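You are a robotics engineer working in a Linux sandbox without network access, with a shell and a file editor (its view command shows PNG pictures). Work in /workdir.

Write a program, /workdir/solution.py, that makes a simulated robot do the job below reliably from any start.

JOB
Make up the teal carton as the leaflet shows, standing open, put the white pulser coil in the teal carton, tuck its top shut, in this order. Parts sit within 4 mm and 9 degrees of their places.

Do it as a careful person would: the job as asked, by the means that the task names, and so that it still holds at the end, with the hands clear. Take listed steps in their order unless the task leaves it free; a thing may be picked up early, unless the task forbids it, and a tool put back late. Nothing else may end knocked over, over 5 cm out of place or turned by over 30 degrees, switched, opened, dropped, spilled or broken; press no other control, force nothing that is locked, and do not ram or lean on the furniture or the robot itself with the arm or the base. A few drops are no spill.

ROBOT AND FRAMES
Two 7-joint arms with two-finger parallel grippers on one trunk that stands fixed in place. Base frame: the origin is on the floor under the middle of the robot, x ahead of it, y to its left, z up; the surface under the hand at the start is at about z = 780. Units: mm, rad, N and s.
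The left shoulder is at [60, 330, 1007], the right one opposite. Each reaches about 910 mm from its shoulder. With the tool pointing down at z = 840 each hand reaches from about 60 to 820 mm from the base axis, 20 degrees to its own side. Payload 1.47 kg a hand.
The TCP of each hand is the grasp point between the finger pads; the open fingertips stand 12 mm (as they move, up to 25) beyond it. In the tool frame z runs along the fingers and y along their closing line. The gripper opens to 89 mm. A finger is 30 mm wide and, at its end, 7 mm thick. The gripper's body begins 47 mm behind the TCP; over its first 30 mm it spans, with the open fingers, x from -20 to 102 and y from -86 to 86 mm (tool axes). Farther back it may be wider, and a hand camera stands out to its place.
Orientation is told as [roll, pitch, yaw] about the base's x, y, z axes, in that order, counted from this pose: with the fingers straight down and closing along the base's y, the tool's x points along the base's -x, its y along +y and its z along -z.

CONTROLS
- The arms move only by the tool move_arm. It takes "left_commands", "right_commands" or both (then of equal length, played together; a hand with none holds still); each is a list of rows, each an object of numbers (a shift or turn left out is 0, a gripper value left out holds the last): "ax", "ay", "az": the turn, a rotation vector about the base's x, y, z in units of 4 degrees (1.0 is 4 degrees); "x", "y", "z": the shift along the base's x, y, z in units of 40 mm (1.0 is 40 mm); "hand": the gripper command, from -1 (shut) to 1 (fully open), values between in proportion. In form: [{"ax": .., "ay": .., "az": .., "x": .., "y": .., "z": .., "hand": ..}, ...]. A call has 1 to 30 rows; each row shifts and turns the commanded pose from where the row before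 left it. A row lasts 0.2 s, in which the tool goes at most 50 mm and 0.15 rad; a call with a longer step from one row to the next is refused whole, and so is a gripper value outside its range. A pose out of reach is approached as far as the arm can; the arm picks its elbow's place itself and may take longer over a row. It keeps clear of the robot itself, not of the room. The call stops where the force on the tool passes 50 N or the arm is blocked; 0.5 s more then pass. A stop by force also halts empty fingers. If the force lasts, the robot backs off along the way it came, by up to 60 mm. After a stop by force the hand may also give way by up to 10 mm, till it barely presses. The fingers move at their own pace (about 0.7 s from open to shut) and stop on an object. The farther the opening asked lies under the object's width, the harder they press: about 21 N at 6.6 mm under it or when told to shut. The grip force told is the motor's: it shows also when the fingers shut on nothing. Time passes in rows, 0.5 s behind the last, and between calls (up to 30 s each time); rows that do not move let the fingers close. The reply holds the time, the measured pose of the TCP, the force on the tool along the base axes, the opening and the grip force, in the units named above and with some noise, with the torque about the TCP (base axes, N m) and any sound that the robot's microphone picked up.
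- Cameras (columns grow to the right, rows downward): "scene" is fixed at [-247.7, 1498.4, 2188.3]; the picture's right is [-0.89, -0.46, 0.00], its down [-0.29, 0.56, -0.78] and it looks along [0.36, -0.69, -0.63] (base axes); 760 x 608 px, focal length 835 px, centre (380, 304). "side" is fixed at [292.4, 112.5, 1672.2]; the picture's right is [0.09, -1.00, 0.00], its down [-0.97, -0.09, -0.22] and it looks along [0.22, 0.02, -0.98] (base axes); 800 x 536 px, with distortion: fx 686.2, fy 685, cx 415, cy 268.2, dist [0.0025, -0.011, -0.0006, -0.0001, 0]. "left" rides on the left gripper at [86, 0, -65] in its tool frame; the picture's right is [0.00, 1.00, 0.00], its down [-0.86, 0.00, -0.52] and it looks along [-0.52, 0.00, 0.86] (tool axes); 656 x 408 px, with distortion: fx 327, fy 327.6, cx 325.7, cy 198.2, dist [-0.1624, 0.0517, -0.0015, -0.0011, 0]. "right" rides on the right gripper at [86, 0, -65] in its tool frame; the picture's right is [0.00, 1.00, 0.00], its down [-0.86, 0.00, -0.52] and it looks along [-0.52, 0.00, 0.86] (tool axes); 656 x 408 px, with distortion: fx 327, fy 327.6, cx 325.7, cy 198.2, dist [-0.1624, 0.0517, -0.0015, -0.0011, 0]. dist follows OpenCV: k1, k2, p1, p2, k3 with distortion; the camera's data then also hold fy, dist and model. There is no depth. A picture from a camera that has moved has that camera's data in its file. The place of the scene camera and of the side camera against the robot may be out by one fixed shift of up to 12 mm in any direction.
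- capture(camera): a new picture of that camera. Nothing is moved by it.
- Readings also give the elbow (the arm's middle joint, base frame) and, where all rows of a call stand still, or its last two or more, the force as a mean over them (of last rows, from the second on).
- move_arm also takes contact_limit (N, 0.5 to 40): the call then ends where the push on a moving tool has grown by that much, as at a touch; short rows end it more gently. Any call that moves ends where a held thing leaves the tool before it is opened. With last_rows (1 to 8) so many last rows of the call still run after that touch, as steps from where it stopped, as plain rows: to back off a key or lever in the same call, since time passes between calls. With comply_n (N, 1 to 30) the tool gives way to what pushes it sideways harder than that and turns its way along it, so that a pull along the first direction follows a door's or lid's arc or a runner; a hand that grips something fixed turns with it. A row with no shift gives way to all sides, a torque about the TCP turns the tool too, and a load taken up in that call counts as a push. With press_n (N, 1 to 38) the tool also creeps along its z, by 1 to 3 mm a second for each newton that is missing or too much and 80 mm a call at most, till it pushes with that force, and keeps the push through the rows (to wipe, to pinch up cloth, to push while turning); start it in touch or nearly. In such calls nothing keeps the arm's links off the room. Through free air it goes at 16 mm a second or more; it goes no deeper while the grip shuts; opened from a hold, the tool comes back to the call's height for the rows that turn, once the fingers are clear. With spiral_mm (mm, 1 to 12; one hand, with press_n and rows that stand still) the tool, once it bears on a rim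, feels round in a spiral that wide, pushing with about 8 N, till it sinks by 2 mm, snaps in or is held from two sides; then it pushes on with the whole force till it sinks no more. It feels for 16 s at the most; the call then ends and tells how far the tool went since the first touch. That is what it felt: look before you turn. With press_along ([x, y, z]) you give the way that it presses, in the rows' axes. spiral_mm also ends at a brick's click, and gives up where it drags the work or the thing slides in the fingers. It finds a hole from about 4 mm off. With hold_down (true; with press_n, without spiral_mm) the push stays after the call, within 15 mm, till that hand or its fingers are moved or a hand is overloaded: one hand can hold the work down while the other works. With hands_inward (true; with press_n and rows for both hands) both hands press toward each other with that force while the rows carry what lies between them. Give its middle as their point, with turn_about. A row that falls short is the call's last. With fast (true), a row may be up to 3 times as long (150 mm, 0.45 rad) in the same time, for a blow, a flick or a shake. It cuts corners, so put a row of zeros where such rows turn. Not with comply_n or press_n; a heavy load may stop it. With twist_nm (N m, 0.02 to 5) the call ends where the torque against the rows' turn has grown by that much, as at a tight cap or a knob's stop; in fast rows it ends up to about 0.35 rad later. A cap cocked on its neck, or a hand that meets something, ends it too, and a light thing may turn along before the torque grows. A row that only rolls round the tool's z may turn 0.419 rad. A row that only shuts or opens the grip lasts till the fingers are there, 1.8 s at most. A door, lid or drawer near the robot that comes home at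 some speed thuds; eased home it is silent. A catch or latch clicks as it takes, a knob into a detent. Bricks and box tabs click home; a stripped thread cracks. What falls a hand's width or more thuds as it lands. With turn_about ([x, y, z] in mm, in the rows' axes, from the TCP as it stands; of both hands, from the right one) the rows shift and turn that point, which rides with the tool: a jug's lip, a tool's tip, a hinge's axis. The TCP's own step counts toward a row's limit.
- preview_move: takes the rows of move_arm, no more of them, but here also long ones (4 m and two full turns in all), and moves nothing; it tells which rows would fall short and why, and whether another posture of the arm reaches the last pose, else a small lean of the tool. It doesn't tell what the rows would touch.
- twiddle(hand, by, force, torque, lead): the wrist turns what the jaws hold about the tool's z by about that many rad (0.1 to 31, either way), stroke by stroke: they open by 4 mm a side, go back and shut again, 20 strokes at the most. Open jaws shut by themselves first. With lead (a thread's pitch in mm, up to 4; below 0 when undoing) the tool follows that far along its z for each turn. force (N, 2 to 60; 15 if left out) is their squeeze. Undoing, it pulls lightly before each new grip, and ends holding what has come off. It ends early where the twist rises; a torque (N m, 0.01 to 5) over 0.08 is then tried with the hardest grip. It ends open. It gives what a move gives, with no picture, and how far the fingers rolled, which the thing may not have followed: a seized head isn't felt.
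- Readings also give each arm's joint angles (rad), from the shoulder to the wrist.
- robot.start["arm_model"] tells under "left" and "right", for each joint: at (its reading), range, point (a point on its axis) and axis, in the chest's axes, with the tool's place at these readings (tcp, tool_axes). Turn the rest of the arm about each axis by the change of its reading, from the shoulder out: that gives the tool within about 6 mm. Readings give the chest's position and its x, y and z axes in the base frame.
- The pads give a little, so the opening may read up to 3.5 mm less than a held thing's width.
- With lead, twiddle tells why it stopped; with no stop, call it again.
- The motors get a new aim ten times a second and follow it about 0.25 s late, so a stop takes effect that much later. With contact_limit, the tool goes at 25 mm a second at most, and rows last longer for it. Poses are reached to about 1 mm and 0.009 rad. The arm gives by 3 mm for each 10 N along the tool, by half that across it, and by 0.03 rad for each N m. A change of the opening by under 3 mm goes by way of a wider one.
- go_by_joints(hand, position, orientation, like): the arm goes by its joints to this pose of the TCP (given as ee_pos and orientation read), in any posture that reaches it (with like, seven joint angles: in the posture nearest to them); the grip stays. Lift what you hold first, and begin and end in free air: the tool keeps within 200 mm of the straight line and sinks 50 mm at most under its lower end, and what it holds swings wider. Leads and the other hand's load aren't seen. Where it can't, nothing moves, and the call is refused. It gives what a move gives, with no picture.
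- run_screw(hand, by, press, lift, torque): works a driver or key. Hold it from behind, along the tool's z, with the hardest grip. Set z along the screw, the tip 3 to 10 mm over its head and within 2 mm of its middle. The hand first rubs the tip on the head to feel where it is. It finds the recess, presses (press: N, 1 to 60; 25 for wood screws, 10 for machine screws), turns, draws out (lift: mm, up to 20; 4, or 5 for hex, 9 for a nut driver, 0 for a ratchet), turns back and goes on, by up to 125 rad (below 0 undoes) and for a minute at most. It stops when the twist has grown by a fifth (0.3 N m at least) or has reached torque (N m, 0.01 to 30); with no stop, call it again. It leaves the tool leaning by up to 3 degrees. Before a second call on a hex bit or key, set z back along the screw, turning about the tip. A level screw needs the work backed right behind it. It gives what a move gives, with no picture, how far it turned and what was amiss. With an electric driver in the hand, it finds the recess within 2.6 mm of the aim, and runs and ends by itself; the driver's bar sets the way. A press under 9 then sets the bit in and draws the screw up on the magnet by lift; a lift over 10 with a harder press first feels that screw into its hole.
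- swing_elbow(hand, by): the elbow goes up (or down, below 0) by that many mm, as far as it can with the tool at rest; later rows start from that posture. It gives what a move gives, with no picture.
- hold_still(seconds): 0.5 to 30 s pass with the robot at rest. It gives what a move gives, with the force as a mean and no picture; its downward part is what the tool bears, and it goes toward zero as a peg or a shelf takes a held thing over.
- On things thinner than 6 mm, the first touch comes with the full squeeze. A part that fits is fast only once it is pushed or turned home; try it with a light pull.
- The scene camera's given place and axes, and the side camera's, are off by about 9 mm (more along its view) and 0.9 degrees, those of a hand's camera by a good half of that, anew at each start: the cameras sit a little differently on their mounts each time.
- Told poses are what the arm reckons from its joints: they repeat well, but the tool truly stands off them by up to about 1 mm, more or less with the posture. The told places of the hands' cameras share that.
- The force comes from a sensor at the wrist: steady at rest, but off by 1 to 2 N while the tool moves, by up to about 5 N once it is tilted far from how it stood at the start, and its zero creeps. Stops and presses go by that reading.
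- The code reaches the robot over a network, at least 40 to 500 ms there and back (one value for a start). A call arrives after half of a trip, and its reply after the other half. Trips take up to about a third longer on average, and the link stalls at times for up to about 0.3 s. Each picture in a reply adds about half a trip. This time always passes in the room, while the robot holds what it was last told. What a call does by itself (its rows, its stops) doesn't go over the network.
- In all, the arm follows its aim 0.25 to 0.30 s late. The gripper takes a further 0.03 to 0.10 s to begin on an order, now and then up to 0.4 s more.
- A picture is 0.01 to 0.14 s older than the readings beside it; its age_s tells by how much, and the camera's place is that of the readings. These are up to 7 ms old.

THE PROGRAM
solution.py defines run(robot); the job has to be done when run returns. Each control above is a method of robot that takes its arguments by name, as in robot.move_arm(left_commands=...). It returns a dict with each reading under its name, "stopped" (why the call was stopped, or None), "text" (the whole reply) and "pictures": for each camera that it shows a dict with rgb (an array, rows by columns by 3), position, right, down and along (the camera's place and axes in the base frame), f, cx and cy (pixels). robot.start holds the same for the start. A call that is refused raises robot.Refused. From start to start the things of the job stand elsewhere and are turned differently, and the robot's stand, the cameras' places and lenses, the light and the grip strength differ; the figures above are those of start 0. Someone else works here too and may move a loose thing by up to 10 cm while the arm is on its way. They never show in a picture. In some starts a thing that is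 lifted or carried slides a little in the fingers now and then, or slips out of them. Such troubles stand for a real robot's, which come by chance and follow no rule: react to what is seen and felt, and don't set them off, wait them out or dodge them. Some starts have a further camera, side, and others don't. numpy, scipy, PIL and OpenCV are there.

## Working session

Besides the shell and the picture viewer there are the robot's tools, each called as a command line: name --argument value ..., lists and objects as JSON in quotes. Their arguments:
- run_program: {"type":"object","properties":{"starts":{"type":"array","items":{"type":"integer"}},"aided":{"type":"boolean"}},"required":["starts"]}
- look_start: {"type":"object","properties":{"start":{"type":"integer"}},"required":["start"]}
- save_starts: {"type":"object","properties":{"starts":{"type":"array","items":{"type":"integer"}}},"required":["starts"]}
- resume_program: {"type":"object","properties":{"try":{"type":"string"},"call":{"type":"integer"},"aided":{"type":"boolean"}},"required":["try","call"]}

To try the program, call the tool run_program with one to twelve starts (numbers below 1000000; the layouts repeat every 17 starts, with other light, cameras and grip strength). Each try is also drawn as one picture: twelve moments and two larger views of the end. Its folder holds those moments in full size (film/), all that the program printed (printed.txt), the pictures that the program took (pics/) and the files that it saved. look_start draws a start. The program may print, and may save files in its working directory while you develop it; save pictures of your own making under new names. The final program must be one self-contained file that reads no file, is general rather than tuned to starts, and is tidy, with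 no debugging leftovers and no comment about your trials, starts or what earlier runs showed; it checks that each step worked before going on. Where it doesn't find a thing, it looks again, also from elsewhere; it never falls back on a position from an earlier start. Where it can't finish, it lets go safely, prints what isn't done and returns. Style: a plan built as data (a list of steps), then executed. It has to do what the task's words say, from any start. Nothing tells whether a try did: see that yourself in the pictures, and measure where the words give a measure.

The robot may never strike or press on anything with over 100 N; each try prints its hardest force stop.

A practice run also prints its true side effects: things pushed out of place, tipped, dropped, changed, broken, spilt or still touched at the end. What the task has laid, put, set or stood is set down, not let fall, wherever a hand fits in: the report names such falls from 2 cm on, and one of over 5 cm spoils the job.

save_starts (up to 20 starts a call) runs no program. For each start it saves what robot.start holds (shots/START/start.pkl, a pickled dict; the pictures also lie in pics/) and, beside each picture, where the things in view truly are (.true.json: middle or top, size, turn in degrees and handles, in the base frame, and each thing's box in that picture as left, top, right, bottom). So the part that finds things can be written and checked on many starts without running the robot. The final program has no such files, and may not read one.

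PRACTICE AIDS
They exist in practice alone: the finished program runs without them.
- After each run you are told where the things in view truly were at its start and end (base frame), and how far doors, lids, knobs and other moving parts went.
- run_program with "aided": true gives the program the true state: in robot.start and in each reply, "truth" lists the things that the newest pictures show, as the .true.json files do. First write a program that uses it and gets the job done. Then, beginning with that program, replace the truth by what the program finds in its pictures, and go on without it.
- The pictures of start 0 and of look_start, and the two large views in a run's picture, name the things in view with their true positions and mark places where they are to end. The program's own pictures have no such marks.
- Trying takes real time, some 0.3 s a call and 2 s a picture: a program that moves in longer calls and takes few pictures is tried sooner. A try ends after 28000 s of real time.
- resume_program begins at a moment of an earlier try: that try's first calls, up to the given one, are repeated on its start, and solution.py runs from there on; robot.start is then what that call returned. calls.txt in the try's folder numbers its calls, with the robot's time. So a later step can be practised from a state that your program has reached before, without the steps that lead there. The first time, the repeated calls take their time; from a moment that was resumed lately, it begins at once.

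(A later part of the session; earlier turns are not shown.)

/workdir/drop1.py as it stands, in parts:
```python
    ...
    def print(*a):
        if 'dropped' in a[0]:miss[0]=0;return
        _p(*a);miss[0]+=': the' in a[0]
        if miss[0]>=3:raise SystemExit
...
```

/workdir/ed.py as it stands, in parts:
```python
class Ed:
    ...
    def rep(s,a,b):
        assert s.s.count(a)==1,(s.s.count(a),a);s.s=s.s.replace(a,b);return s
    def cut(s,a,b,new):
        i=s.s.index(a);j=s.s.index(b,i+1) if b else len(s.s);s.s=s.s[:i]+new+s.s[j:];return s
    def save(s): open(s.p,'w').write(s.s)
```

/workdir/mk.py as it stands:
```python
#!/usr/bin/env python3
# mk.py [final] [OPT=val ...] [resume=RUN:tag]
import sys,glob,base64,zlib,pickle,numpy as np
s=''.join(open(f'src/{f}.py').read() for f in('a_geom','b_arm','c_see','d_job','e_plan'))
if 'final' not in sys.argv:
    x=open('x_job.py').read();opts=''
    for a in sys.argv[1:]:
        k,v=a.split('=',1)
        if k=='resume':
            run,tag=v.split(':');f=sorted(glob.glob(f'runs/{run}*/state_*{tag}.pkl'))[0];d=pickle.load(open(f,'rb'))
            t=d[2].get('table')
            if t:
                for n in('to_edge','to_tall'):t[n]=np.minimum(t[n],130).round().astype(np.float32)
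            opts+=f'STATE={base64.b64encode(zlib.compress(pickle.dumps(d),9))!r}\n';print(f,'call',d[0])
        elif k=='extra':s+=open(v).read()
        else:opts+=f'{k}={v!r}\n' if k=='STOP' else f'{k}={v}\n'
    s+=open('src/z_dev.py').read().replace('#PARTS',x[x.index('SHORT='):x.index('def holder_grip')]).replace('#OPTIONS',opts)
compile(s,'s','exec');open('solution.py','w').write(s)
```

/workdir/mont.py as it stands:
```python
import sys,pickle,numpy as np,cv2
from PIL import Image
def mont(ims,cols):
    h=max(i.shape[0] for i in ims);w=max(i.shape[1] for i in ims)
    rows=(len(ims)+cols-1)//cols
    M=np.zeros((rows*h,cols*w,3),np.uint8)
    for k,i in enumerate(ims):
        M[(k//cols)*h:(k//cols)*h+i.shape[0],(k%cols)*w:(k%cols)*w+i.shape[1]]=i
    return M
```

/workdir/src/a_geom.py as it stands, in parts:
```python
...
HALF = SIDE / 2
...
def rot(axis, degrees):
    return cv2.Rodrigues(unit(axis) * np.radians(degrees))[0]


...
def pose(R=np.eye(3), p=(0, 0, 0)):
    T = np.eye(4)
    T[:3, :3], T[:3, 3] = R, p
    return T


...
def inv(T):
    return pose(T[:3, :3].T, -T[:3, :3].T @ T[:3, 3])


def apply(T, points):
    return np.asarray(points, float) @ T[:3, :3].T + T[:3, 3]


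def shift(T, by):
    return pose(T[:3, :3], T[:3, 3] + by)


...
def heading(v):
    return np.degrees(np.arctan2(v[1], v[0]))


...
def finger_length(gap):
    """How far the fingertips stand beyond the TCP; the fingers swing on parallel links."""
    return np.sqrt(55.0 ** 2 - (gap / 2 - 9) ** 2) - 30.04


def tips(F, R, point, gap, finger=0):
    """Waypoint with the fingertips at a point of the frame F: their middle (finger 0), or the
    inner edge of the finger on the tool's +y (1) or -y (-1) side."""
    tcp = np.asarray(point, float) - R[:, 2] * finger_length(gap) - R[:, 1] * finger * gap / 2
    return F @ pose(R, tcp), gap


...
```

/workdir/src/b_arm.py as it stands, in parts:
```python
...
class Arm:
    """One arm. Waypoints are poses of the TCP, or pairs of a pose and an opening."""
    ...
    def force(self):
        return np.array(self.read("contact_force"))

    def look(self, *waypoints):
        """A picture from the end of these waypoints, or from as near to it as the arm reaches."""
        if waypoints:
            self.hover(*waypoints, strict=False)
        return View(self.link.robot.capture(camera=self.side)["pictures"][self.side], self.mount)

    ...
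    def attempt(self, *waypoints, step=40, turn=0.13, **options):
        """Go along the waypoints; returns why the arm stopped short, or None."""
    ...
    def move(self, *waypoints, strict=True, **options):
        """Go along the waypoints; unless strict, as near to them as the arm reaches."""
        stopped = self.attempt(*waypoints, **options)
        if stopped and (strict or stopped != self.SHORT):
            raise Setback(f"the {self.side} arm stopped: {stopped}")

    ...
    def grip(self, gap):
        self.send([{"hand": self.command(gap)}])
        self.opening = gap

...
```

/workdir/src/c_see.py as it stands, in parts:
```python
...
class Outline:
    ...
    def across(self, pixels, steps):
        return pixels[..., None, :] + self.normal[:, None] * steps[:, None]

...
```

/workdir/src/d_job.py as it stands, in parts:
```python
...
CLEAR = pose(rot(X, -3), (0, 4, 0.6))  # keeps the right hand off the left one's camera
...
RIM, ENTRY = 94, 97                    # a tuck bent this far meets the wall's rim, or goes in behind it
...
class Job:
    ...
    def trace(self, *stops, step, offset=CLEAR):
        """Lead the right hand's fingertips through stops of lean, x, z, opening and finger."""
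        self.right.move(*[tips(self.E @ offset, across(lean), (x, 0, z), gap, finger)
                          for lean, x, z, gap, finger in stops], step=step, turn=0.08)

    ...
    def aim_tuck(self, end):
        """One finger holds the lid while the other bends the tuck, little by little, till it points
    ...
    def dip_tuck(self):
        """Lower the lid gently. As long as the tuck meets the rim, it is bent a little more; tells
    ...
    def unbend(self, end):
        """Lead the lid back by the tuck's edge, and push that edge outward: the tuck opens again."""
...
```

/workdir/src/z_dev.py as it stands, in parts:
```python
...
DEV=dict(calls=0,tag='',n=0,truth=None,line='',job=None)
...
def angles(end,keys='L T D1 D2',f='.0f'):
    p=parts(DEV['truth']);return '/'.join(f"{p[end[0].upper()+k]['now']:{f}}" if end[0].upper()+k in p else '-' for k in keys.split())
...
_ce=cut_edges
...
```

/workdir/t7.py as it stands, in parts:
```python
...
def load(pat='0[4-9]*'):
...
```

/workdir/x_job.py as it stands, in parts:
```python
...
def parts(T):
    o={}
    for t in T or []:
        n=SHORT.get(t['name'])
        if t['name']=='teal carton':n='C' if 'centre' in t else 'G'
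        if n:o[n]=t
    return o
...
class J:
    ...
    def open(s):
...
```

```bash
cd /workdir && sed -n 260,480p src/c_see.py; cat runs/097*/printed.txt | head -30; cat ed.py
```

```text
        points = outline.points(carton.panels()[0])
        width = step * view.lens[0, 0] / np.linalg.norm(points.mean(0) - view.camera[:3, 3])
        scores = outline.contrast(view.project(points + moves[:, None]), max(width, 2))
        if scores.max() > best[0]:
            best = (scores.max(), replace(carton, K=shift(carton.K, moves[scores.argmax()])))
    return best


def refit(views, carton):
    """Fit a lying carton that may have slid, turned, sheared or rolled onto its next face;
    returns it, and its likeness to the pictures."""
    shut, fits = carton.bottom[0] > 80, []
    corners = {max(carton.corner + shear, 6) for shear in (0, -20, -40, -65, 20)}
    for corner, rolled in [(carton.corner, False)] if shut else product(corners, (False, True)):
        shear = corner - carton.corner
        roll = -rolled * corner if carton.quarter % 2 else rolled * corner - shear
        rise = HALF * (np.sin(np.radians(corner)) - np.sin(np.radians(carton.corner)))
        K = shift(carton.K @ pose(rot(Y, roll)), rise * Z)
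        guesses = [replace(carton, K=about(K[:3, 3], Z, turn) @ K, corner=corner) for turn in (-16, -8, 0, 8, 16)]
        doubt = (5, 5, 3, 2, 10, 5, 12 * (not shut), 6, 0, 6)
        fits.append(fit(views, search(views[0], guesses, 30, 3)[1], doubt))
    merits = [likeness(views, found) + share / 2 - abs(found.corner - carton.corner) / 1000 for found, share in fits]
    found, share = fits[np.argmax(merits)]
    return found, (share > 0.45) * likeness(views, found)


def likeness(views, carton):
    return np.mean([Imprint(view, carton.K[:3, 3]).likeness(*carton.panels()) for view in views])


class Imprint:
    """The teal and the navy ink that a view shows round a place, on a coarse grid."""
    REACH, SCALE, SLACK = 90, 0.5, 16

    def __init__(self, view, place):
        self.eye = view.camera[:3, 3]
        self.F = pose(frame(place - self.eye, view.camera[:3, 0]), place)
        red, green, blue = cv2.GaussianBlur(view.rgb, (0, 0), 1.5).transpose(2, 0, 1)
        navy = np.clip(2.5 * (blue - green) / (abs(blue - red) + 5) - 0.8, 0, 1)
        ink = np.maximum(view.ink, np.clip((view.tint - 0.04) / 0.06, 0, 1) * np.clip((125 - blue) / 25, 0, 1))
        ink = cv2.morphologyEx(ink * view.valid, cv2.MORPH_CLOSE, disc(3))
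        self.seen, ink, navy = (view.flatten(image, self.F, self.REACH, self.SCALE) for image in (view.valid, ink, navy))
        labels = cv2.connectedComponents(np.uint8(ink > 0.2))[1]
        self.ink = ink * np.isin(labels, labels[30:-30, 30:-30]) * (labels > 0)
        self.navy = self.ink * navy

    def draw(self, corners, inks):
        rays = (corners - self.eye) @ self.F[:3, :3]
        cells = rays[..., :2] / rays[..., 2:] * np.linalg.norm(self.F[:3, 3] - self.eye) + self.REACH
        return paint(self.seen.shape, cells * self.SCALE, (rays.mean(1) ** 2).sum(1), inks) * (self.seen > 0.5)

    def offset(self, corners, inks):
        """How far the print seen lies off that of these panels, across the line of sight."""
        padded = np.pad(np.float32(self.ink), self.SLACK)
        overlap = cv2.matchTemplate(padded, np.float32(self.draw(corners, inks) > 0), cv2.TM_CCORR)
        return (np.array(cv2.minMaxLoc(overlap)[3]) - self.SLACK) / self.SCALE

    def likeness(self, corners, inks):
        """How well the print on these panels covers what is seen, from 0 to 1."""
        drawn = self.draw(corners, inks)
        both = (self.ink - self.navy / 2)[drawn == TEAL].sum() + (self.ink + self.navy)[drawn == NAVY].sum() / 2
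        return both / (self.ink.sum() + np.count_nonzero(drawn) - both + 1)


def locate(views, carton, place):
    """Find how the carton has come to rest near a place; returns it, and its likeness to the pictures."""
    imprints, guesses, shut = [Imprint(view, place) for view in views], [], carton.bottom[0] > 80
    triangulate = np.linalg.pinv(np.concatenate([imprint.F[:3, :2].T for imprint in imprints]))
    for corner in (90,) if shut else (6, 28, 62, 90, 118):
        shape = replace(carton, K=BASE, corner=corner)
        corners, inks = shape.panels()
        for posed, yaw in product(shape.resting(), range(0, 360, 15)):
            K = pose(rot(Z, yaw), [*place[:2], TABLE]) @ posed
            by = triangulate @ np.concatenate([imprint.offset(apply(K, corners), inks) for imprint in imprints])
            K = shift(K, np.r_[by[:2], np.clip(by[2], 0, REST)])
            guesses.append((sum(imprint.likeness(apply(K, corners), inks) for imprint in imprints), replace(shape, K=K)))
    fits = [fit(views, guess, (6, 6, 6, 8, 10, 8, 10 * (not shut), 8, 8, 8, 8), reach=10)[0]
            for _, guess in sorted(guesses, key=lambda guess: -guess[0])[:10]]
    scores = [np.mean([imprint.likeness(*found.panels()) for imprint in imprints]) for found in fits]
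    return fits[np.argmax(scores)], max(scores)


def folds(view, carton, end, lids=range(-87, 31, 3), tucks=range(0, 131, 13)):
    """The carton with the lid and tuck of one end at the angles that the picture shows."""
    def evidence(trial):
        outline = Outline(view, trial)
        if not len(outline.panel):
            return 0
        return (outline.contrast(outline.pixels(trial.panels()[0]), 2.5) - 0.35) * len(outline.panel)

    dust = getattr(carton, end)[2]
    best = max((replace(carton, **{end: (lid, tuck, dust)}) for lid, tuck in product(lids, tucks)), key=evidence)
    doubt = np.zeros(11)
    doubt[FOLDS[end]] = 4, 12
    return fit([view], best, doubt, reach=5)[0]


def cut_edges(view, E):
    """The angles of a half-shut lid and of its tuck, from the way that their bright cut edges run."""
    def ridge(F, along, taper, slack):
        along, aside = np.meshgrid(along, np.arange(-slack, slack + 0.01, 0.1))
        lines = [np.dstack([aside + x, -taper * along ** 2, along]) for x in (-0.8, 0, 0.8)]
        red = sample(view.rgb[..., 0], view.project(apply(F, lines)))
        return (2 * red[1] - red[0] - red[2]).mean(1).max()

    def hinge(angle):
        return E @ pose(rot(Y, angle), (-HALF, HALF, 0.5))

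    def crease(angle):
        return hinge(lid) @ pose(rot(Y, angle), (0, -1.2, LID))

    lid = max(np.arange(48, 80, 0.25), key=lambda angle: ridge(hinge(angle), np.arange(28, 41, 0.5), 0, 0))
    return lid, max(np.arange(60, 131, 0.5),
                    key=lambda angle: ridge(crease(angle), np.arange(1.5, 7.5, 0.4), 1 / 128, 1.2))


def patches(view, height):
    """Middles of the strongly coloured patches that are about as large as the carton."""
    vivid = cv2.morphologyEx(np.uint8((view.tint > 0.3) * view.valid), cv2.MORPH_CLOSE, disc(3))
    _, _, stats, middles = cv2.connectedComponentsWithStats(vivid)
    for area, middle in zip(stats[1:, cv2.CC_STAT_AREA], middles[1:]):
        point = view.on_level(middle, height)
        scale = np.linalg.norm(point - view.camera[:3, 3]) / view.lens[0, 0]
        if 300 < area * scale ** 2 < 20000 and np.linalg.norm(point[:2]) < 900:
            yield point


def lying(place, yaw, corner, floor=TABLE + REST):
    """The carton lying on its front if it is flat, else on its label, opened by that angle."""
    tip = 90 if corner < 13 else 90 - corner
    height = floor + CARD + HALF * np.sin(np.radians(corner))
    return Carton(pose(rot(Z, yaw) @ rot(Y, tip), [*place[:2], height]), corner)


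# ---------------------------------------------------------------- the coil in pictures

def spot_coil(view, F, reach, count=1):
    """The best matches of the coil's two copper pins and the stud between them in the plane z = 0
    of the frame F, as pairs of a score and a frame whose x runs through the pins."""
    scale = 1 if reach > 60 else 3
    rgb = cv2.GaussianBlur(view.flatten(view.rgb * view.valid[..., None], F, reach, scale), (0, 0), 0.9 * scale)
    light = rgb.max(2) + 25
    copper = np.maximum(rgb @ np.float32([1, -0.7, -0.3]) / light, -0.03)

    def around(image, offset):
        return [cv2.warpAffine(image, np.c_[np.eye(2), way * scale * offset[:2]], image.shape[::-1],
                               borderMode=cv2.BORDER_REPLICATE) for way in (1, -1)]

    best, angle = np.full(copper.shape, -1.0), np.zeros(copper.shape)
    for yaw in np.arange(0, 180, 15 if scale == 1 else 3):
        along, aside, _ = rot(Z, yaw).T
        pins = around(copper, PIN * along)
        plain = np.max(around(copper, 7 * aside) + [copper], 0)
        white = np.minimum(*around(light, 7 * aside))
        score = 0.7 * np.minimum(*pins) + 0.15 * sum(pins) - plain
        score *= 1 + 3 * np.clip(1 - light / white, 0, 0.35)
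        angle[score > best] = yaw
        best = np.maximum(best, score)
    matches = []
    for _ in range(count):
        row, column = np.unravel_index(best.argmax(), best.shape)
        place = np.r_[(np.array([column, row]) - len(best) // 2) / scale, 0]
        matches.append((best[row, column], F @ pose(rot(Z, angle[row, column]), place)))
        cv2.circle(best, (int(column), int(row)), 30 * scale, -1, -1)
    return matches


# ---------------------------------------------------------------- the table in pictures

class TableMap:
    """How far each place on the table is from its edges and from the tall things on it."""
    F, REACH, SCALE = pose(p=(550, 0, TABLE)), 450, 0.5

    def __init__(self, views, blank):
        cells = np.mgrid[:2 * round(self.REACH * self.SCALE) + 1, :2 * round(self.REACH * self.SCALE) + 1]
        places = (np.dstack(cells[::-1]) - self.cell(blank)) / self.SCALE
        away = np.linalg.norm(places, axis=2)
        free, tall, slopes = np.zeros(away.shape, bool), np.zeros(away.shape, bool), np.zeros(places.shape)
        for view in views:
            seen = view.flatten(view.valid, self.F, self.REACH, self.SCALE) > 0.99
            rgb = view.flatten(cv2.GaussianBlur(view.rgb, (0, 0), 1), self.F, self.REACH, self.SCALE)
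            light = rgb.mean(2) + 15
            hue = (rgb - rgb.mean(2, keepdims=True)) / light[..., None]
            steep = cv2.morphologyEx(np.log(light), cv2.MORPH_GRADIENT, disc(1))
            plain = seen & (steep < 0.09) & (light > 75) & (np.ptp(hue, axis=2) < 0.2)
            plain = cv2.morphologyEx(np.uint8(plain), cv2.MORPH_OPEN, disc(6))
            labels = cv2.connectedComponents(plain)[1]
            votes = np.bincount(labels.ravel(), (plain * light ** 2 * (away < 160)).ravel())
            free |= (labels == votes.argmax()) & (plain > 0)
            redness = (hue[..., 0] - hue[..., 1]) * (seen & (light > 35) & (away > 95))
            leaflet, box = (cv2.morphologyEx(np.uint8(mask), cv2.MORPH_OPEN, disc(9))
                            for mask in (redness < -0.1, redness > 0.2))
            tall |= ((leaflet > 0) & ~free) | (cv2.dilate(box, disc(12)) > 0)
            slope = np.dstack(np.gradient(np.log(rgb[..., 2] + 15))[::-1]) * seen[..., None]
            slopes += slope / np.maximum(np.linalg.norm(slope, axis=2, keepdims=True), 0.06)
        top = cv2.morphologyEx(np.uint8(free | (away < 40)), cv2.MORPH_CLOSE, disc(25))
        _, yaw, behind_front = max((self.edge(places, slopes, yaw) for yaw in range(-60, 61)), key=lambda e: e[0])
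        behind_left = self.edge(places, slopes * (places @ rot(Z, yaw)[:2, 0] < 130)[..., None], yaw - 90)[2]
        self.to_edge = cv2.distanceTransform(top * behind_front * behind_left, cv2.DIST_L2, 5) / self.SCALE
        self.to_tall = cv2.distanceTransform(np.uint8(~tall), cv2.DIST_L2, 5) / self.SCALE

    @staticmethod
    def edge(places, slopes, yaw):
        """The clearest line across that heading where floor gives way to table, short of the blank:
        its strength, the heading, and the cells behind it."""
        way = rot(Z, yaw)[:2, 0]
        ahead = places @ way
        strength, lines = np.histogram(ahead, np.arange(-330, -40, 2), weights=slopes @ way)
        strength = np.convolve(strength, (1, 2, 1), "same")
        return strength.max(), yaw, ahead > lines[strength.argmax()]

    def cell(self, points):
        return (apply(inv(self.F), points)[..., :2] + self.REACH) * self.SCALE

    def at(self, distances, points):
        return sample(distances, self.cell(np.reshape(points, (-1, 3))))
  f2 26.6,4.3 f1z 9.9 g28.8 F-0.3  62.9/92.0
  f2 25.6,4.9 f1z 4.8 g28.8 F1.2 stop 73.0/91.9
  f2 25.6,4.1 f1z 4.2 g28.8 F1.7  73.0/91.8
  f2 26.2,4.2 f1z 4.2 g28.8 F2.0  73.0/91.7
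79 tuckb: lid-29(-29) [61/60/85/82 93(92) 54.2/92.0] lid43(42)
calls 101 t 190
class Ed:
    def __init__(s,f): s.p=f'/workdir/src/{f}.py';s.s=open(s.p).read()
    def rep(s,a,b):
        assert s.s.count(a)==1,(s.s.count(a),a);s.s=s.s.replace(a,b);return s
    def cut(s,a,b,new):
        i=s.s.index(a);j=s.s.index(b,i+1) if b else len(s.s);s.s=s.s[:i]+new+s.s[j:];return s
    def save(s): open(s.p,'w').write(s.s)
```

```bash
cd /workdir && grep -h -o "tuck[bt]:.*" runs/09[56]*/printed.txt runs/08[6-9]*/printed.txt | cut -c1-200 | head -50; ls runs/095_start5*/state*tuck*
```

```text
tuckb: lid-28(-28) [61/60/85/84 89(89) 90(89) 98(98) 101(102) 60.3/101.9] lid90(90) > 90.0/101.9/89.3/91.1
tuckt: lid-72(-58) [62/66/85/82 84(86) 88(86) 96(95) 105(104) 61.4/103.8] lid88(90) > 90.0/103.8/89.3/-
tuckb: lid-26(-27) [68/48/86/94 90(89) 95(94) 102(101) 64.8/101.2] lid90(90) > 90.0/101.2/89.3/93.7
tuckt: lid-72(-61) [66/69/86/90 98(96) 96(96) 96(96) 97(96) 100(98) 60.7/97.9] lid90(90) > 90.0/98.0/89.3/-
tuckb: lid-30(-30) [62/61/85/83 93(93) 92(94) 98(98) 100(100) 59.2/100.0] lid90(90) > 90.0/100.4/89.3/93.2
tuckt: lid-72(-60) [63/68/86/89 86(85) 88(85) 98(97) 98(97) 102(102) 61.7/102.1] lid89(90) > 90.0/102.1/89.3/89.5
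tuckb: lid-28(-28) [68/61/86/93 q0.52 [ 0  2  1 -2  0  1] 85(83) 94(92) 97(96) 98(98) 98(98) 101(102) 67.3/101.8] lid90(90) > 90.0/101.8/89.3/93.2
tuckt: lid-72(-59) [64/56/86/87 88(86) 94(91) 101(99) 63.8/99.2] lid90(90) > 90.0/99.2/89.3/91.1
tuckb: lid-29(-29) [62/61/85/86 80(81) 86(84) 102(101) 59.8/101.4] lid90(90) > 90.0/101.4/89.3/91.1
tuckt: lid-72(-64) [66/71/86/91 90(90) 94(92) 100(99) 59.6/99.3] lid89(90) > 90.0/99.3/89.3/-
tuckb: lid-58(-60) [67/70/86/90 86(85) 94(93) 96(97) 100(99) 65.3/99.2] lid90(90) > 90.0/99.2/89.3/90.2
tuckt: lid-72(-61) [70/71/87/100 98(96) 99(96) 98(96) 98(96) 97(96) 98(96) 98(96) 102(101) 69.6/101.1] lid90(90) > 90.0/100.8/89.3/100.0
runs/095_start53/state_0079_tuckb.pkl
runs/095_start53/state_0184_tuckt.pkl
runs/095_start54/state_0079_tuckb.pkl
runs/095_start54/state_0182_tuckt.pkl
runs/095_start55/state_0079_tuckb.pkl
runs/095_start55/state_0184_tuckt.pkl
runs/095_start56/state_0090_tuckb.pkl
runs/095_start56/state_0206_tuckt.pkl
runs/095_start57/state_0079_tuckb.pkl
runs/095_start57/state_0182_tuckt.pkl
```

```bash
cd /workdir && cat > /tmp/e.py <<'EOF'
from ed import Ed
Ed('d_job').cut('    def dip_tuck(self):','    def unbend(self, end):','''    def dip_tuck(self):
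        """Lower the lid gently. While the tuck bears on the wall's rim, bend it by a hair at a time
        till it slips into the slot; tells whether it did."""
        arm = self.right
        self.trace((8, 24, 4.5, 28, 1), step=1.5)
        arm.attempt(tips(self.E @ CLEAR, across(-4), (24, 0, 4.5), 28, 1)[0], step=1, turn=0.02, contact_limit=1.5)
        for _ in range(30):
            lid, tuck = cut_edges(arm.look(), self.E)
            if lid > 75.5:
                return tuck > RIM
            arm.grip(arm.opening - 0.4)
        return False

''').rep('RIM, ENTRY = 94, 97 ','RIM, ENTRY = 93, 97 ').save()
Ed('c_see').rep('np.arange(48, 80, 0.25)','np.arange(48, 84, 0.25)').save()
EOF
PYTHONPATH=. python3 /tmp/e.py && cat > probe8.py <<'EOF'


def hook():
    global cut_edges
    _d=Job.dip_tuck;on=[0];_c=cut_edges
    def ce(v,E):
        if not on[0]:return _c(v,E)
        a=_ce(v,E);s=DEV['job'].right
        e=DEV['tag'][-1];T=inv(DEV['job'].E@CLEAR)@s.pose;p,q=apply(T,[(0,k*s.gap/2,finger_length(s.gap)) for k in(1,-1)])
        print(f"  x{p[0]:.1f} z{p[2]:.1f},{q[2]:.1f} g{s.gap:.1f} F{s.force[2]:.1f} {a[0]:.1f}/{a[1]:.1f}",angles(e,'L T','.1f'))
        return a
    cut_edges=ce
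    def dip(s):
        on[0]=1;r=_d(s);on[0]=0;return r
    Job.dip_tuck=dip
EOF
./mk.py resume=095_start57:tuckb extra=probe8.py STOP=tuckb RIM=92
```

```text
runs/095_start57/state_0079_tuckb.pkl call 79
```

resume_program --try "095_start57" --call 79 --aided true

```text
start 57: the program ran to its end; ended at 271 s after 97 calls; force stops 0; side effects: teal carton is still touched; teal carton  back is still touched; picture: runs/099_start57/film.png
truly, at the start (base frame, mm): white pulser coil middle [583.0, 18.0, 790.0], turned 40.0 degrees; teal carton top [516.0, 143.0, 819.0], turned 150.0 degrees; back box flap middle [565.0, -194.0, 915.0], turned to -18.0 degrees (shut 90.0, open -18.0); left box flap middle [456.0, -280.0, 912.0], turned to -18.0 degrees (shut 90.0, open -18.0); sealed carton middle [495.0, -233.0, 850.0], turned 0.0 degrees; top tuck middle [524.0, 245.0, 802.0], turned to 0.0 degrees (shut 90.0, open 0.0); sealed carton middle [542.0, -233.0, 850.0], turned 0.0 degrees; top lid middle [510.0, 221.0, 802.0], turned to 0.0 degrees (shut 90.0, open 0.0); sealed carton middle [495.0, -280.0, 850.0], turned 0.0 degrees; carton panel middle [488.0, 183.0, 802.0], turned to 6.0 degrees (shut 0.0, open 90.0); top far-side dust flap middle [541.0, 189.0, 800.0], turned to 0.0 degrees (shut 90.0, open 0.0); sealed carton middle [588.0, -233.0, 850.0], turned 0.0 degrees; side panel middle [488.0, 183.0, 799.0], turned to 6.0 degrees (shut 0.0, open 90.0); sealed carton middle [542.0, -280.0, 850.0], turned 0.0 degrees; carton panel middle [526.0, 161.0, 800.0], turned to 6.0 degrees (shut 0.0, open 90.0); bottom label-side dust flap middle [471.0, 155.0, 799.0], turned to -0.0 degrees (shut 90.0, open 0.0)
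truly, at the end (base frame, mm): teal carton middle [541.0, 5.0, 947.0], turned -67.0 degrees; white pulser coil middle [583.0, 18.0, 790.0], turned 40.0 degrees; teal carton top [521.0, -4.0, 967.0], turned -67.0 degrees; carton panel middle [512.0, 17.0, 947.0], turned to 90.5 degrees (shut 0.0, open 90.0); bottom far-side dust flap middle [518.0, 6.0, 969.0], turned to 89.3 degrees (shut 90.0, open 0.0); carton panel middle [500.0, -12.0, 947.0], turned to 90.4 degrees (shut 0.0, open 90.0); bottom lid middle [521.0, -4.0, 970.0], turned to 90.0 degrees (shut 90.0, open 0.0); bottom tuck middle [502.0, -12.0, 963.0], turned to 100.2 degrees (shut 90.0, open 0.0); top far-side dust flap middle [511.0, 17.0, 915.0], turned to 0.0 degrees (shut 90.0, open 0.0); bottom label-side dust flap middle [524.0, -15.0, 968.0], turned to 91.2 degrees (shut 90.0, open 0.0); side panel middle [529.0, -24.0, 946.0], turned to 90.5 degrees (shut 0.0, open 90.0); top label-side dust flap middle [530.0, -23.0, 914.0], turned to -0.0 degrees (shut 90.0, open 0.0); top lid middle [500.0, -12.0, 902.0], turned to 0.3 degrees (shut 90.0, open 0.0); top tuck middle [500.0, -11.0, 875.0], turned to 0.1 degrees (shut 90.0, open 0.0); back box flap middle [565.0, -194.0, 915.0], turned to -18.0 degrees (shut 90.0, open -18.0); blank rest middle [510.0, 170.0, 789.0], turned -120.0 degrees
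truly, parts that move: back box flap turns from 90 (shut) to -18 (open) degrees: -18 at the start, -18 to -18 on the way, -18 at the end; left box flap turns from 90 (shut) to -18 (open) degrees: -18 at the start, -18 to -18 on the way, -18 at the end; top tuck turns from 90 (shut) to 0 (open) degrees: 0 at the start, 0 to 0.1 on the way, 0.1 at the end; top lid turns from 90 (shut) to 0 (open) degrees: 0 at the start, 0 to 0.3 on the way, 0.3 at the end; carton panel turns from 0 (shut) to 90 (open) degrees: 6 at the start, 6 to 6 on the way, 6 at the end; top far-side dust flap turns from 90 (shut) to 0 (open) degrees: 0 at the start, 0 to 0 on the way, 0 at the end; side panel turns from 0 (shut) to 90 (open) degrees: 6 at the start, 6 to 90.5 on the way, 90.5 at the end; carton panel turns from 0 (shut) to 90 (open) degrees: 6 at the start, 6 to 6 on the way, 6 at the end
  x25.5 z3.7,1.6 g28.8 F-0.3 70.0/97.0 90.0/100.2
  x24.8 z3.7,1.7 g27.6 F-0.2 50.5/68.0 90.0/100.2
  x24.8 z3.7,1.7 g27.6 F-0.4 70.0/97.0 90.0/100.2
  x24.6 z3.6,1.7 g27.2 F-0.2 70.0/97.0 90.0/100.2
  x24.6 z3.6,1.7 g27.2 F-0.3 70.0/97.0 90.0/100.2
  x24.2 z3.6,1.7 g26.4 F-0.3 50.5/63.0 90.0/100.2
  x24.2 z3.6,1.7 g26.4 F-0.3 70.0/97.0 90.0/100.2
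  x23.4 z3.5,1.7 g24.8 F-0.4 70.0/97.0 90.0/100.2
  x23.4 z3.5,1.7 g24.8 F-0.3 70.0/97.0 90.0/100.2
  x23.4 z3.5,1.7 g24.8 F-0.5 70.0/97.0 90.0/100.2
  x23.4 z3.5,1.7 g24.8 F-0.4 70.0/97.0 90.0/100.2
  x22.8 z3.4,1.7 g23.6 F-0.3 70.0/97.5 90.0/100.2
  x22.8 z3.4,1.7 g23.6 F-0.4 50.5/68.0 90.0/100.2
  x22.4 z3.3,1.7 g22.8 F-0.4 50.5/63.0 90.0/100.2
  x22.4 z3.3,1.7 g22.8 F-0.4 50.5/65.5 90.0/100.2
  x22.4 z3.3,1.7 g22.8 F-0.3 70.0/97.5 90.0/100.2
  x22.4 z3.3,1.7 g22.8 F-0.4 50.5/62.0 90.0/100.2
  x21.5 z3.2,1.7 g20.8 F-0.1 50.5/74.0 90.0/100.2
  x21.5 z3.2,1.7 g20.8 F-0.4 50.5/74.5 90.0/100.2
  x21.5 z3.2,1.7 g20.8 F-0.3 50.5/74.0 90.0/100.2
  x21.5 z3.2,1.7 g20.8 F-0.5 50.5/71.5 90.0/100.2
  x20.9 z3.2,1.8 g19.6 F-0.4 50.5/69.5 90.0/100.2
  x20.9 z3.2,1.8 g19.6 F-0.4 50.5/60.0 90.0/100.2
  x20.3 z3.1,1.8 g18.4 F-0.3 50.5/129.5 90.0/100.2
  x20.2 z3.1,1.8 g18.4 F-0.4 50.5/107.0 90.0/100.2
  x20.2 z3.1,1.8 g18.4 F-0.3 50.5/126.0 90.0/100.2
  x20.3 z3.1,1.8 g18.4 F-0.3 50.2/108.5 90.0/100.2
  x19.7 z3.1,1.9 g17.2 F-0.5 50.5/109.5 90.0/100.2
  x19.6 z3.1,1.9 g17.2 F-0.6 50.5/130.0 90.0/100.2
  x19.1 z3.0,1.9 g16.0 F-0.4 50.5/113.0 90.0/100.2
79 tuckb: lid-29(-29) [63/61/85/82 86(86) 86(86) 86(86) 85(86) 85(86) 89(91) 88(91) 88(91) 88(91) 98(100) 59.5/100.2]
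calls 176 t 271
```

```bash
cd /workdir && cat > /tmp/e.py <<'EOF'
from ed import Ed
Ed('d_job').cut('        self.trace((3, -1.3, 10.8, 29, -1), (3, -1.3, 10.8, 25, -1)','    def unbend(self, end):','''        self.trace((3, -1.3, 10.8, 28, -1), step=3)
        for _ in range(24):
            tuck = cut_edges(arm.look(), self.E)[1]
            if tuck > RIM:
                break
            arm.grip(arm.opening - np.clip((RIM - tuck) / 6, 0.5, 2))
        return RIM < tuck < RIM + 13

    def dip_tuck(self):
        """Lower the lid gently. While the tuck bears on the wall's rim, roll the hand a little, so that a
        corner of the finger bends it by a hair; tells whether it slipped into the slot."""
        arm, up = self.right, self.E[:3, 2]
        x, _, z = apply(inv(self.E @ CLEAR) @ arm.pose, (0, arm.gap / 2, finger_length(arm.gap)))
        x = np.hypot(x + HALF, z) - HALF + 0.5
        above, below = (tips(self.E @ CLEAR, across(lean), (x, 0, 3.8), arm.gap, 1)[0] for lean in (12, -1))
        arm.move(shift(arm.aim, self.E[:3, 0]), above, step=1.5, turn=0.04)
        free = arm.force @ up
        arm.attempt(below, step=1, turn=0.02, contact_limit=1.5)
        for _ in range(35):
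            if arm.force @ up < free + 0.6:
                return True
            arm.move(arm.aim @ pose(rot(Z, 0.4)))
        return False

''').rep('RIM, ENTRY = 93, 97 ','RIM, ENTRY = 92, 97 ').save()
Ed('c_see').rep('np.arange(48, 84, 0.25)','np.arange(48, 80, 0.25)').save()
EOF
PYTHONPATH=. python3 /tmp/e.py && cat > probe8.py <<'EOF'


def hook():
    _s=Arm.send;_d=Job.dip_tuck;on=[0];last=['']
    def send(s,rows,**o):
        r=_s(s,rows,**o)
        if on[0]:
            e=DEV['tag'][-1];T=inv(DEV['job'].E@CLEAR)@s.pose;p,q=apply(T,[(0,k*s.gap/2,finger_length(s.gap)) for k in(1,-1)])
            t=f"x{p[0]:.1f} z{p[2]:.1f},{q[2]:.1f} g{s.gap:.1f}"
            print(' ',t if t!=last[0] else '',f"r{90-heading(T[:3,0]):.1f} F{s.force[2]:.1f}",'stop' if r else '',angles(e,'L T','.1f'),end=';');last[0]=t
        return r
    def dip(s):
        on[0]=1;r=_d(s);on[0]=0;print();return r
    Arm.send=send;Job.dip_tuck=dip
EOF
./mk.py resume=095_start57:tuckb extra=probe8.py STOP=tuckb
```

```text
runs/095_start57/state_0079_tuckb.pkl call 79
```

resume_program --try "095_start57" --call 79 --aided true

```text
start 57: the program ran to its end; ended at 211 s after 40 calls; force stops 0; side effects: teal carton is still touched; teal carton  back is still touched; picture: runs/100_start57/film.png
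truly, at the start (base frame, mm): white pulser coil middle [583.0, 18.0, 790.0], turned 40.0 degrees; teal carton top [516.0, 143.0, 819.0], turned 150.0 degrees; back box flap middle [565.0, -194.0, 915.0], turned to -18.0 degrees (shut 90.0, open -18.0); left box flap middle [456.0, -280.0, 912.0], turned to -18.0 degrees (shut 90.0, open -18.0); sealed carton middle [495.0, -233.0, 850.0], turned 0.0 degrees; top tuck middle [524.0, 245.0, 802.0], turned to 0.0 degrees (shut 90.0, open 0.0); sealed carton middle [542.0, -233.0, 850.0], turned 0.0 degrees; top lid middle [510.0, 221.0, 802.0], turned to 0.0 degrees (shut 90.0, open 0.0); sealed carton middle [495.0, -280.0, 850.0], turned 0.0 degrees; carton panel middle [488.0, 183.0, 802.0], turned to 6.0 degrees (shut 0.0, open 90.0); top far-side dust flap middle [541.0, 189.0, 800.0], turned to 0.0 degrees (shut 90.0, open 0.0); sealed carton middle [588.0, -233.0, 850.0], turned 0.0 degrees; side panel middle [488.0, 183.0, 799.0], turned to 6.0 degrees (shut 0.0, open 90.0); sealed carton middle [542.0, -280.0, 850.0], turned 0.0 degrees; carton panel middle [526.0, 161.0, 800.0], turned to 6.0 degrees (shut 0.0, open 90.0); bottom label-side dust flap middle [471.0, 155.0, 799.0], turned to -0.0 degrees (shut 90.0, open 0.0)
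truly, at the end (base frame, mm): teal carton middle [541.0, 5.0, 947.0], turned -67.0 degrees; white pulser coil middle [583.0, 18.0, 790.0], turned 40.0 degrees; teal carton top [521.0, -4.0, 967.0], turned -67.0 degrees; carton panel middle [512.0, 17.0, 947.0], turned to 90.5 degrees (shut 0.0, open 90.0); bottom far-side dust flap middle [518.0, 6.0, 969.0], turned to 89.3 degrees (shut 90.0, open 0.0); carton panel middle [500.0, -12.0, 947.0], turned to 90.4 degrees (shut 0.0, open 90.0); bottom lid middle [521.0, -5.0, 970.0], turned to 90.0 degrees (shut 90.0, open 0.0); bottom tuck middle [502.0, -12.0, 963.0], turned to 97.9 degrees (shut 90.0, open 0.0); top far-side dust flap middle [511.0, 17.0, 915.0], turned to 0.0 degrees (shut 90.0, open 0.0); bottom label-side dust flap middle [524.0, -15.0, 968.0], turned to 93.6 degrees (shut 90.0, open 0.0); side panel middle [529.0, -25.0, 946.0], turned to 90.5 degrees (shut 0.0, open 90.0); top label-side dust flap middle [530.0, -23.0, 914.0], turned to -0.0 degrees (shut 90.0, open 0.0); top lid middle [500.0, -12.0, 902.0], turned to 0.2 degrees (shut 90.0, open 0.0); top tuck middle [500.0, -11.0, 875.0], turned to 0.0 degrees (shut 90.0, open 0.0); back box flap middle [565.0, -194.0, 915.0], turned to -18.0 degrees (shut 90.0, open -18.0); blank rest middle [510.0, 170.0, 789.0], turned -120.0 degrees
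truly, parts that move: back box flap turns from 90 (shut) to -18 (open) degrees: -18 at the start, -18 to -18 on the way, -18 at the end; left box flap turns from 90 (shut) to -18 (open) degrees: -18 at the start, -18 to -18 on the way, -18 at the end; top tuck turns from 90 (shut) to 0 (open) degrees: 0 at the start, 0 to 0 on the way, 0 at the end; top lid turns from 90 (shut) to 0 (open) degrees: 0 at the start, 0 to 0.2 on the way, 0.2 at the end; carton panel turns from 0 (shut) to 90 (open) degrees: 6 at the start, 6 to 6 on the way, 6 at the end; top far-side dust flap turns from 90 (shut) to 0 (open) degrees: 0 at the start, 0 to 0 on the way, 0 at the end; side panel turns from 0 (shut) to 90 (open) degrees: 6 at the start, 6 to 90.5 on the way, 90.5 at the end; carton panel turns from 0 (shut) to 90 (open) degrees: 6 at the start, 6 to 6 on the way, 6 at the end
  x22.6 z3.2,6.0 g13.2 r-0.1 F-0.3  78.0/97.9;  x22.4 z2.9,2.7 g13.2 r0.2 F-0.4  90.0/97.9;
79 tuckb: lid-29(-29) [63/60/85/86 62(64) 68(70) 69(70) 72(71) 76(77) 78(77) 82(83) 90(90) 90(90) 90(90) 97(98) 70.2/97.9] lid91(90) > 90.0/97.9/89.3/93.6
calls 119 t 210
```

```bash
cd /workdir && cat > /tmp/e.py <<'EOF'
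from ed import Ed
Ed('d_job').cut('        self.trace((3, -1.3, 10.8, 28, -1), step=3)','    def unbend(self, end):','''        self.trace((4, -1.3, 10.8, 29, -1), (4, -1.3, 10.8, 25, -1), step=3)
        for _ in range(24):
            lid, tuck = cut_edges(arm.look(), self.E)
            if tuck > RIM:
                break
            arm.grip(arm.opening - np.clip((RIM - tuck) / 6, 0.5, 2))
        return RIM < tuck < RIM + 13 and self.dip_tuck(lid)

    def dip_tuck(self, lid):
        """Lower the lid gently from that angle. While the tuck bears on the wall's rim, roll the hand a
        little, so that a corner of the finger bends it by a hair; tells whether it slipped into the slot."""
        arm, (out, _, up) = self.right, self.E[:3, :3].T
        free, clear = arm.force @ up, shift(arm.aim, 0.7 * out)
        arm.attempt(clear, shift(clear, (81 - lid) * (0.09 * out - 0.42 * up)), step=0.5, contact_limit=1.5)
        for _ in range(35):
            if arm.force @ up < free + 0.6:
                return True
            arm.move(arm.aim @ pose(rot(Z, 0.4)))
        return False

''').rep('if not (self.aim_tuck(end) and self.dip_tuck()):','if not self.aim_tuck(end):').save()
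EOF
PYTHONPATH=. python3 /tmp/e.py && sed -i 's/def dip(s):/def dip(s,l):/; s/r=_d(s);/r=_d(s,l);/' probe8.py && ./mk.py resume=095_start57:tuckb extra=probe8.py STOP=tuckb
```

```text
runs/095_start57/state_0079_tuckb.pkl call 79
```

resume_program --try "095_start57" --call 79 --aided true

```text
start 57: the program ran to its end; ended at 206 s after 39 calls; force stops 0; side effects: teal carton is still touched; teal carton  back is still touched; picture: runs/101_start57/film.png
truly, at the start (base frame, mm): white pulser coil middle [583.0, 18.0, 790.0], turned 40.0 degrees; teal carton top [516.0, 143.0, 819.0], turned 150.0 degrees; back box flap middle [565.0, -194.0, 915.0], turned to -18.0 degrees (shut 90.0, open -18.0); left box flap middle [456.0, -280.0, 912.0], turned to -18.0 degrees (shut 90.0, open -18.0); sealed carton middle [495.0, -233.0, 850.0], turned 0.0 degrees; top tuck middle [524.0, 245.0, 802.0], turned to 0.0 degrees (shut 90.0, open 0.0); sealed carton middle [542.0, -233.0, 850.0], turned 0.0 degrees; top lid middle [510.0, 221.0, 802.0], turned to 0.0 degrees (shut 90.0, open 0.0); sealed carton middle [495.0, -280.0, 850.0], turned 0.0 degrees; carton panel middle [488.0, 183.0, 802.0], turned to 6.0 degrees (shut 0.0, open 90.0); top far-side dust flap middle [541.0, 189.0, 800.0], turned to 0.0 degrees (shut 90.0, open 0.0); sealed carton middle [588.0, -233.0, 850.0], turned 0.0 degrees; side panel middle [488.0, 183.0, 799.0], turned to 6.0 degrees (shut 0.0, open 90.0); sealed carton middle [542.0, -280.0, 850.0], turned 0.0 degrees; carton panel middle [526.0, 161.0, 800.0], turned to 6.0 degrees (shut 0.0, open 90.0); bottom label-side dust flap middle [471.0, 155.0, 799.0], turned to -0.0 degrees (shut 90.0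, open 0.0)
truly, at the end (base frame, mm): teal carton middle [541.0, 5.0, 947.0], turned -67.0 degrees; white pulser coil middle [583.0, 18.0, 790.0], turned 40.0 degrees; teal carton top [521.0, -4.0, 967.0], turned -67.0 degrees; carton panel middle [512.0, 17.0, 947.0], turned to 90.4 degrees (shut 0.0, open 90.0); bottom far-side dust flap middle [518.0, 6.0, 969.0], turned to 89.3 degrees (shut 90.0, open 0.0); carton panel middle [500.0, -12.0, 947.0], turned to 90.4 degrees (shut 0.0, open 90.0); bottom lid middle [521.0, -4.0, 970.0], turned to 90.0 degrees (shut 90.0, open 0.0); bottom tuck middle [502.0, -12.0, 963.0], turned to 97.6 degrees (shut 90.0, open 0.0); top far-side dust flap middle [511.0, 17.0, 915.0], turned to 0.0 degrees (shut 90.0, open 0.0); bottom label-side dust flap middle [524.0, -15.0, 968.0], turned to 91.0 degrees (shut 90.0, open 0.0); side panel middle [529.0, -24.0, 946.0], turned to 90.4 degrees (shut 0.0, open 90.0); top label-side dust flap middle [530.0, -23.0, 914.0], turned to -0.0 degrees (shut 90.0, open 0.0); top lid middle [500.0, -11.0, 902.0], turned to 0.2 degrees (shut 90.0, open 0.0); top tuck middle [500.0, -11.0, 875.0], turned to 0.0 degrees (shut 90.0, open 0.0); back box flap middle [565.0, -194.0, 915.0], turned to -18.0 degrees (shut 90.0, open -18.0); blank rest middle [510.0, 170.0, 789.0], turned -120.0 degrees
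truly, parts that move: back box flap turns from 90 (shut) to -18 (open) degrees: -18 at the start, -18 to -18 on the way, -18 at the end; left box flap turns from 90 (shut) to -18 (open) degrees: -18 at the start, -18 to -18 on the way, -18 at the end; top tuck turns from 90 (shut) to 0 (open) degrees: 0 at the start, 0 to 0 on the way, 0 at the end; top lid turns from 90 (shut) to 0 (open) degrees: 0 at the start, 0 to 0.2 on the way, 0.2 at the end; carton panel turns from 0 (shut) to 90 (open) degrees: 6 at the start, 6 to 6 on the way, 6 at the end; top far-side dust flap turns from 90 (shut) to 0 (open) degrees: 0 at the start, 0 to 0 on the way, 0 at the end; side panel turns from 0 (shut) to 90 (open) degrees: 6 at the start, 6 to 90.4 on the way, 90.4 at the end; carton panel turns from 0 (shut) to 90 (open) degrees: 6 at the start, 6 to 6 on the way, 6 at the end
  x22.5 z3.1,4.3 g17.2 r-0.2 F-0.1  79.0/97.6;
79 tuckb: lid-29(-29) [62/61/85/83 80(84) 81(84) 90(92) 90(92) 90(92) 90(92) 91(92) 90(92) 90(92) 90(92) 97(98) 79.0/97.6] lid91(90) > 90.0/97.6/89.3/91.0
calls 118 t 205
```

```bash
cd /workdir && cat > t53.py <<'EOF'
# t53.py RUN : gripper commands and readings in the tuck
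from vt import *
r=sorted(glob.glob(f'runs/{sys.argv[1]}*'))[0]
L=pickle.load(open(r+'/log.pkl','rb'))
ds={int(f.split('/')[-1][2:6]):f for f in glob.glob(r+'/d_*.pkl')}
for n,tag,c,k,o in L:
    if not tag.startswith('tuck'):continue
    if c=='move_arm':
        rows=k.get('right_commands',[{}]);h=[x['hand'] for x in rows if 'hand' in x]
        print(n,len(rows),'cmd %.1f'%((h[-1]+1)*44.5) if h else '','gap',o['right_finger_gap'],'pos',o['right_ee_pos'],'F',o['right_contact_force'],o['clock'],end=' ')
    elif n in ds:
        p=parts(pickle.load(open(ds[n],'rb'))['truth']);e=tag[-1].upper()
        print('| gap',o['right_finger_gap'],[round(p[e+x]['now'],1) for x in 'LT' if e+x in p])
EOF
python3 t53.py 101 | tail -16; python3 t53.py 100 | tail -14
```

```text
Traceback (most recent call last):
  File "/workdir/t53.py", line 13, in <module>
    print('| gap',o['right_finger_gap'],[round(p[e+x]['now'],1) for x in 'LT' if e+x in p])
                  ~^^^^^^^^^^^^^^^^^^^^
KeyError: 'right_finger_gap'
Traceback (most recent call last):
  File "/workdir/t53.py", line 13, in <module>
    print('| gap',o['right_finger_gap'],[round(p[e+x]['now'],1) for x in 'LT' if e+x in p])
                  ~^^^^^^^^^^^^^^^^^^^^
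KeyError: 'right_finger_gap'
```

```bash
cd /workdir && sed -i "s/print('| gap',o\['right_finger_gap'\],/print('|',/" t53.py; python3 t53.py 101 | tail -15; python3 t53.py 100 | tail -14
```

```text
81 13  gap 8.0 pos [531.2, -27.1, 1074.8] F [0.2, -0.5, -0.2] 156.4 | [-29.0, 61.0]
83 4 cmd 86.0 gap 86.0 pos [557.3, -3.9, 1046.7] F [0.0, -0.1, -0.1] 159.1 84 1 cmd 86.0 gap 86.0 pos [557.2, -4.1, 1047.0] F [0.1, -0.4, 0.0] 160.2 85 7  gap 86.0 pos [553.3, 5.2, 982.9] F [0.3, -0.2, -0.1] 162.5 86 14 cmd 38.0 gap 37.6 pos [529.1, -11.4, 1019.8] F [0.2, -0.5, -0.3] 166.1 87 5  gap 37.6 pos [523.6, -4.2, 1001.4] F [-0.3, -0.5, -0.5] 168.0 88 3 cmd 26.5 gap 26.8 pos [517.0, -7.3, 1001.3] F [0.0, -0.1, -0.1] 170.0 89 9 cmd 34.0 gap 34.0 pos [506.9, -17.6, 1004.6] F [0.0, -0.5, -0.2] 173.2 | [62.1, 61.0]
91 2 cmd 25.0 gap 25.2 pos [512.0, -15.5, 1005.0] F [0.3, -0.3, -0.3] 175.7 | [61.7, 83.6]
93 1 cmd 23.0 gap 23.2 pos [512.0, -15.5, 1005.1] F [0.1, -0.4, -0.2] 177.6 | [62.9, 83.6]
95 1 cmd 21.2 gap 20.8 pos [512.0, -15.5, 1005.1] F [0.0, -0.2, -0.3] 180.0 | [64.5, 91.5]
97 1 cmd 20.7 gap 20.8 pos [512.0, -15.5, 1005.1] F [0.2, -0.3, -0.3] 181.8 | [64.5, 91.5]
99 1 cmd 20.2 gap 20.8 pos [512.0, -15.5, 1005.1] F [0.1, -0.1, -0.1] 183.6 | [64.5, 91.5]
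101 1 cmd 19.7 gap 19.6 pos [512.0, -15.5, 1005.1] F [0.3, -0.3, -0.2] 185.8 | [65.0, 91.5]
103 1 cmd 19.2 gap 19.6 pos [512.0, -15.5, 1005.1] F [0.4, -0.3, -0.1] 187.6 | [65.0, 91.5]
105 1 cmd 18.7 gap 18.8 pos [512.0, -15.5, 1005.1] F [0.3, -0.4, -0.3] 190.1 | [65.6, 91.6]
107 1 cmd 18.2 gap 18.8 pos [512.0, -15.5, 1005.1] F [0.1, -0.4, -0.2] 191.8 | [65.6, 91.6]
109 1 cmd 17.7 gap 18.8 pos [512.0, -15.5, 1005.1] F [0.3, -0.1, -0.2] 193.6 | [65.5, 91.6]
111 1 cmd 17.2 gap 17.2 pos [512.0, -15.5, 1005.1] F [0.3, -0.3, -0.1] 195.8 | [66.3, 97.6]
113 13  gap 17.2 pos [509.7, -16.2, 999.5] F [0.2, -0.5, -0.1] 200.0 114 3  gap 17.2 pos [508.7, -15.4, 996.7] F [0.2, -0.1, -0.5] 201.5 115 4  gap 17.2 pos [509.4, -19.8, 1055.1] F [0.0, -0.2, -0.7] 203.2 | [90.0, 97.6]
117 3  gap 17.2 pos [529.5, -25.9, 1074.1] F [0.0, -0.2, -0.3] 205.4 | [90.0, 97.6]
83 4 cmd 86.0 gap 86.0 pos [556.9, -4.0, 1046.8] F [-0.1, -0.4, -0.5] 159.2 84 1 cmd 86.0 gap 86.0 pos [557.0, -4.2, 1047.3] F [0.0, -0.2, -0.3] 160.2 85 7  gap 86.0 pos [553.2, 4.9, 982.9] F [0.9, -0.9, 0.7] 162.5 86 14 cmd 38.0 gap 37.6 pos [529.3, -11.6, 1020.2] F [0.4, -0.6, -0.4] 166.2 87 5  gap 37.6 pos [525.1, -4.8, 1001.5] F [-0.1, -0.3, -0.6] 168.8 88 3 cmd 26.5 gap 25.6 pos [517.8, -7.8, 1001.7] F [-0.1, -0.3, -0.3] 170.2 89 9 cmd 34.0 gap 33.6 pos [507.5, -17.9, 1004.3] F [0.1, -0.4, -0.1] 174.4 | [63.1, 59.7]
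91 2 cmd 28.0 gap 27.6 pos [510.7, -16.0, 1005.4] F [0.0, -0.7, 0.1] 176.4 | [61.3, 63.8]
93 1 cmd 26.0 gap 26.0 pos [510.3, -15.7, 1004.9] F [0.0, -0.4, -0.2] 178.7 | [64.0, 69.5]
95 1 cmd 24.0 gap 24.0 pos [510.3, -15.7, 1004.9] F [0.3, -0.3, -0.3] 181.0 | [65.2, 69.5]
97 1 cmd 22.0 gap 22.0 pos [510.3, -15.7, 1004.9] F [0.2, -0.4, -0.2] 183.3 | [66.3, 71.4]
99 1 cmd 20.0 gap 19.6 pos [510.3, -15.7, 1004.9] F [0.1, -0.4, -0.1] 185.6 | [67.5, 76.9]
101 1 cmd 18.0 gap 17.6 pos [510.3, -15.7, 1004.9] F [0.0, -0.3, -0.1] 187.9 | [68.4, 76.9]
103 1 cmd 16.0 gap 15.6 pos [510.3, -15.7, 1004.9] F [0.2, -0.4, -0.1] 190.2 | [69.3, 83.1]
105 1 cmd 14.4 gap 14.0 pos [510.3, -15.7, 1004.9] F [0.2, -0.5, -0.2] 192.4 | [69.8, 90.0]
107 1 cmd 13.9 gap 14.0 pos [510.3, -15.7, 1004.9] F [0.1, -0.3, -0.2] 194.2 | [69.8, 90.0]
109 1 cmd 13.4 gap 14.0 pos [510.3, -15.7, 1004.9] F [0.4, -0.2, -0.3] 195.9 | [69.8, 90.0]
111 1 cmd 12.9 gap 13.2 pos [510.3, -15.7, 1004.9] F [0.1, -0.3, -0.2] 198.2 | [70.2, 97.9]
113 7  gap 13.2 pos [504.6, -18.6, 999.8] F [-0.1, -0.3, -0.3] 201.1 114 12  gap 13.2 pos [509.7, -15.5, 998.6] F [0.3, -0.1, -0.4] 204.3 115 4  gap 13.2 pos [510.2, -15.5, 995.3] F [0.3, -0.6, 0.3] 206.0 116 4  gap 13.2 pos [511.0, -19.8, 1053.9] F [0.2, -0.1, -0.4] 207.7 | [90.0, 97.9]
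118 3  gap 13.2 pos [529.8, -26.0, 1073.8] F [0.1, -0.4, -0.6] 209.9 | [90.0, 97.9]
```

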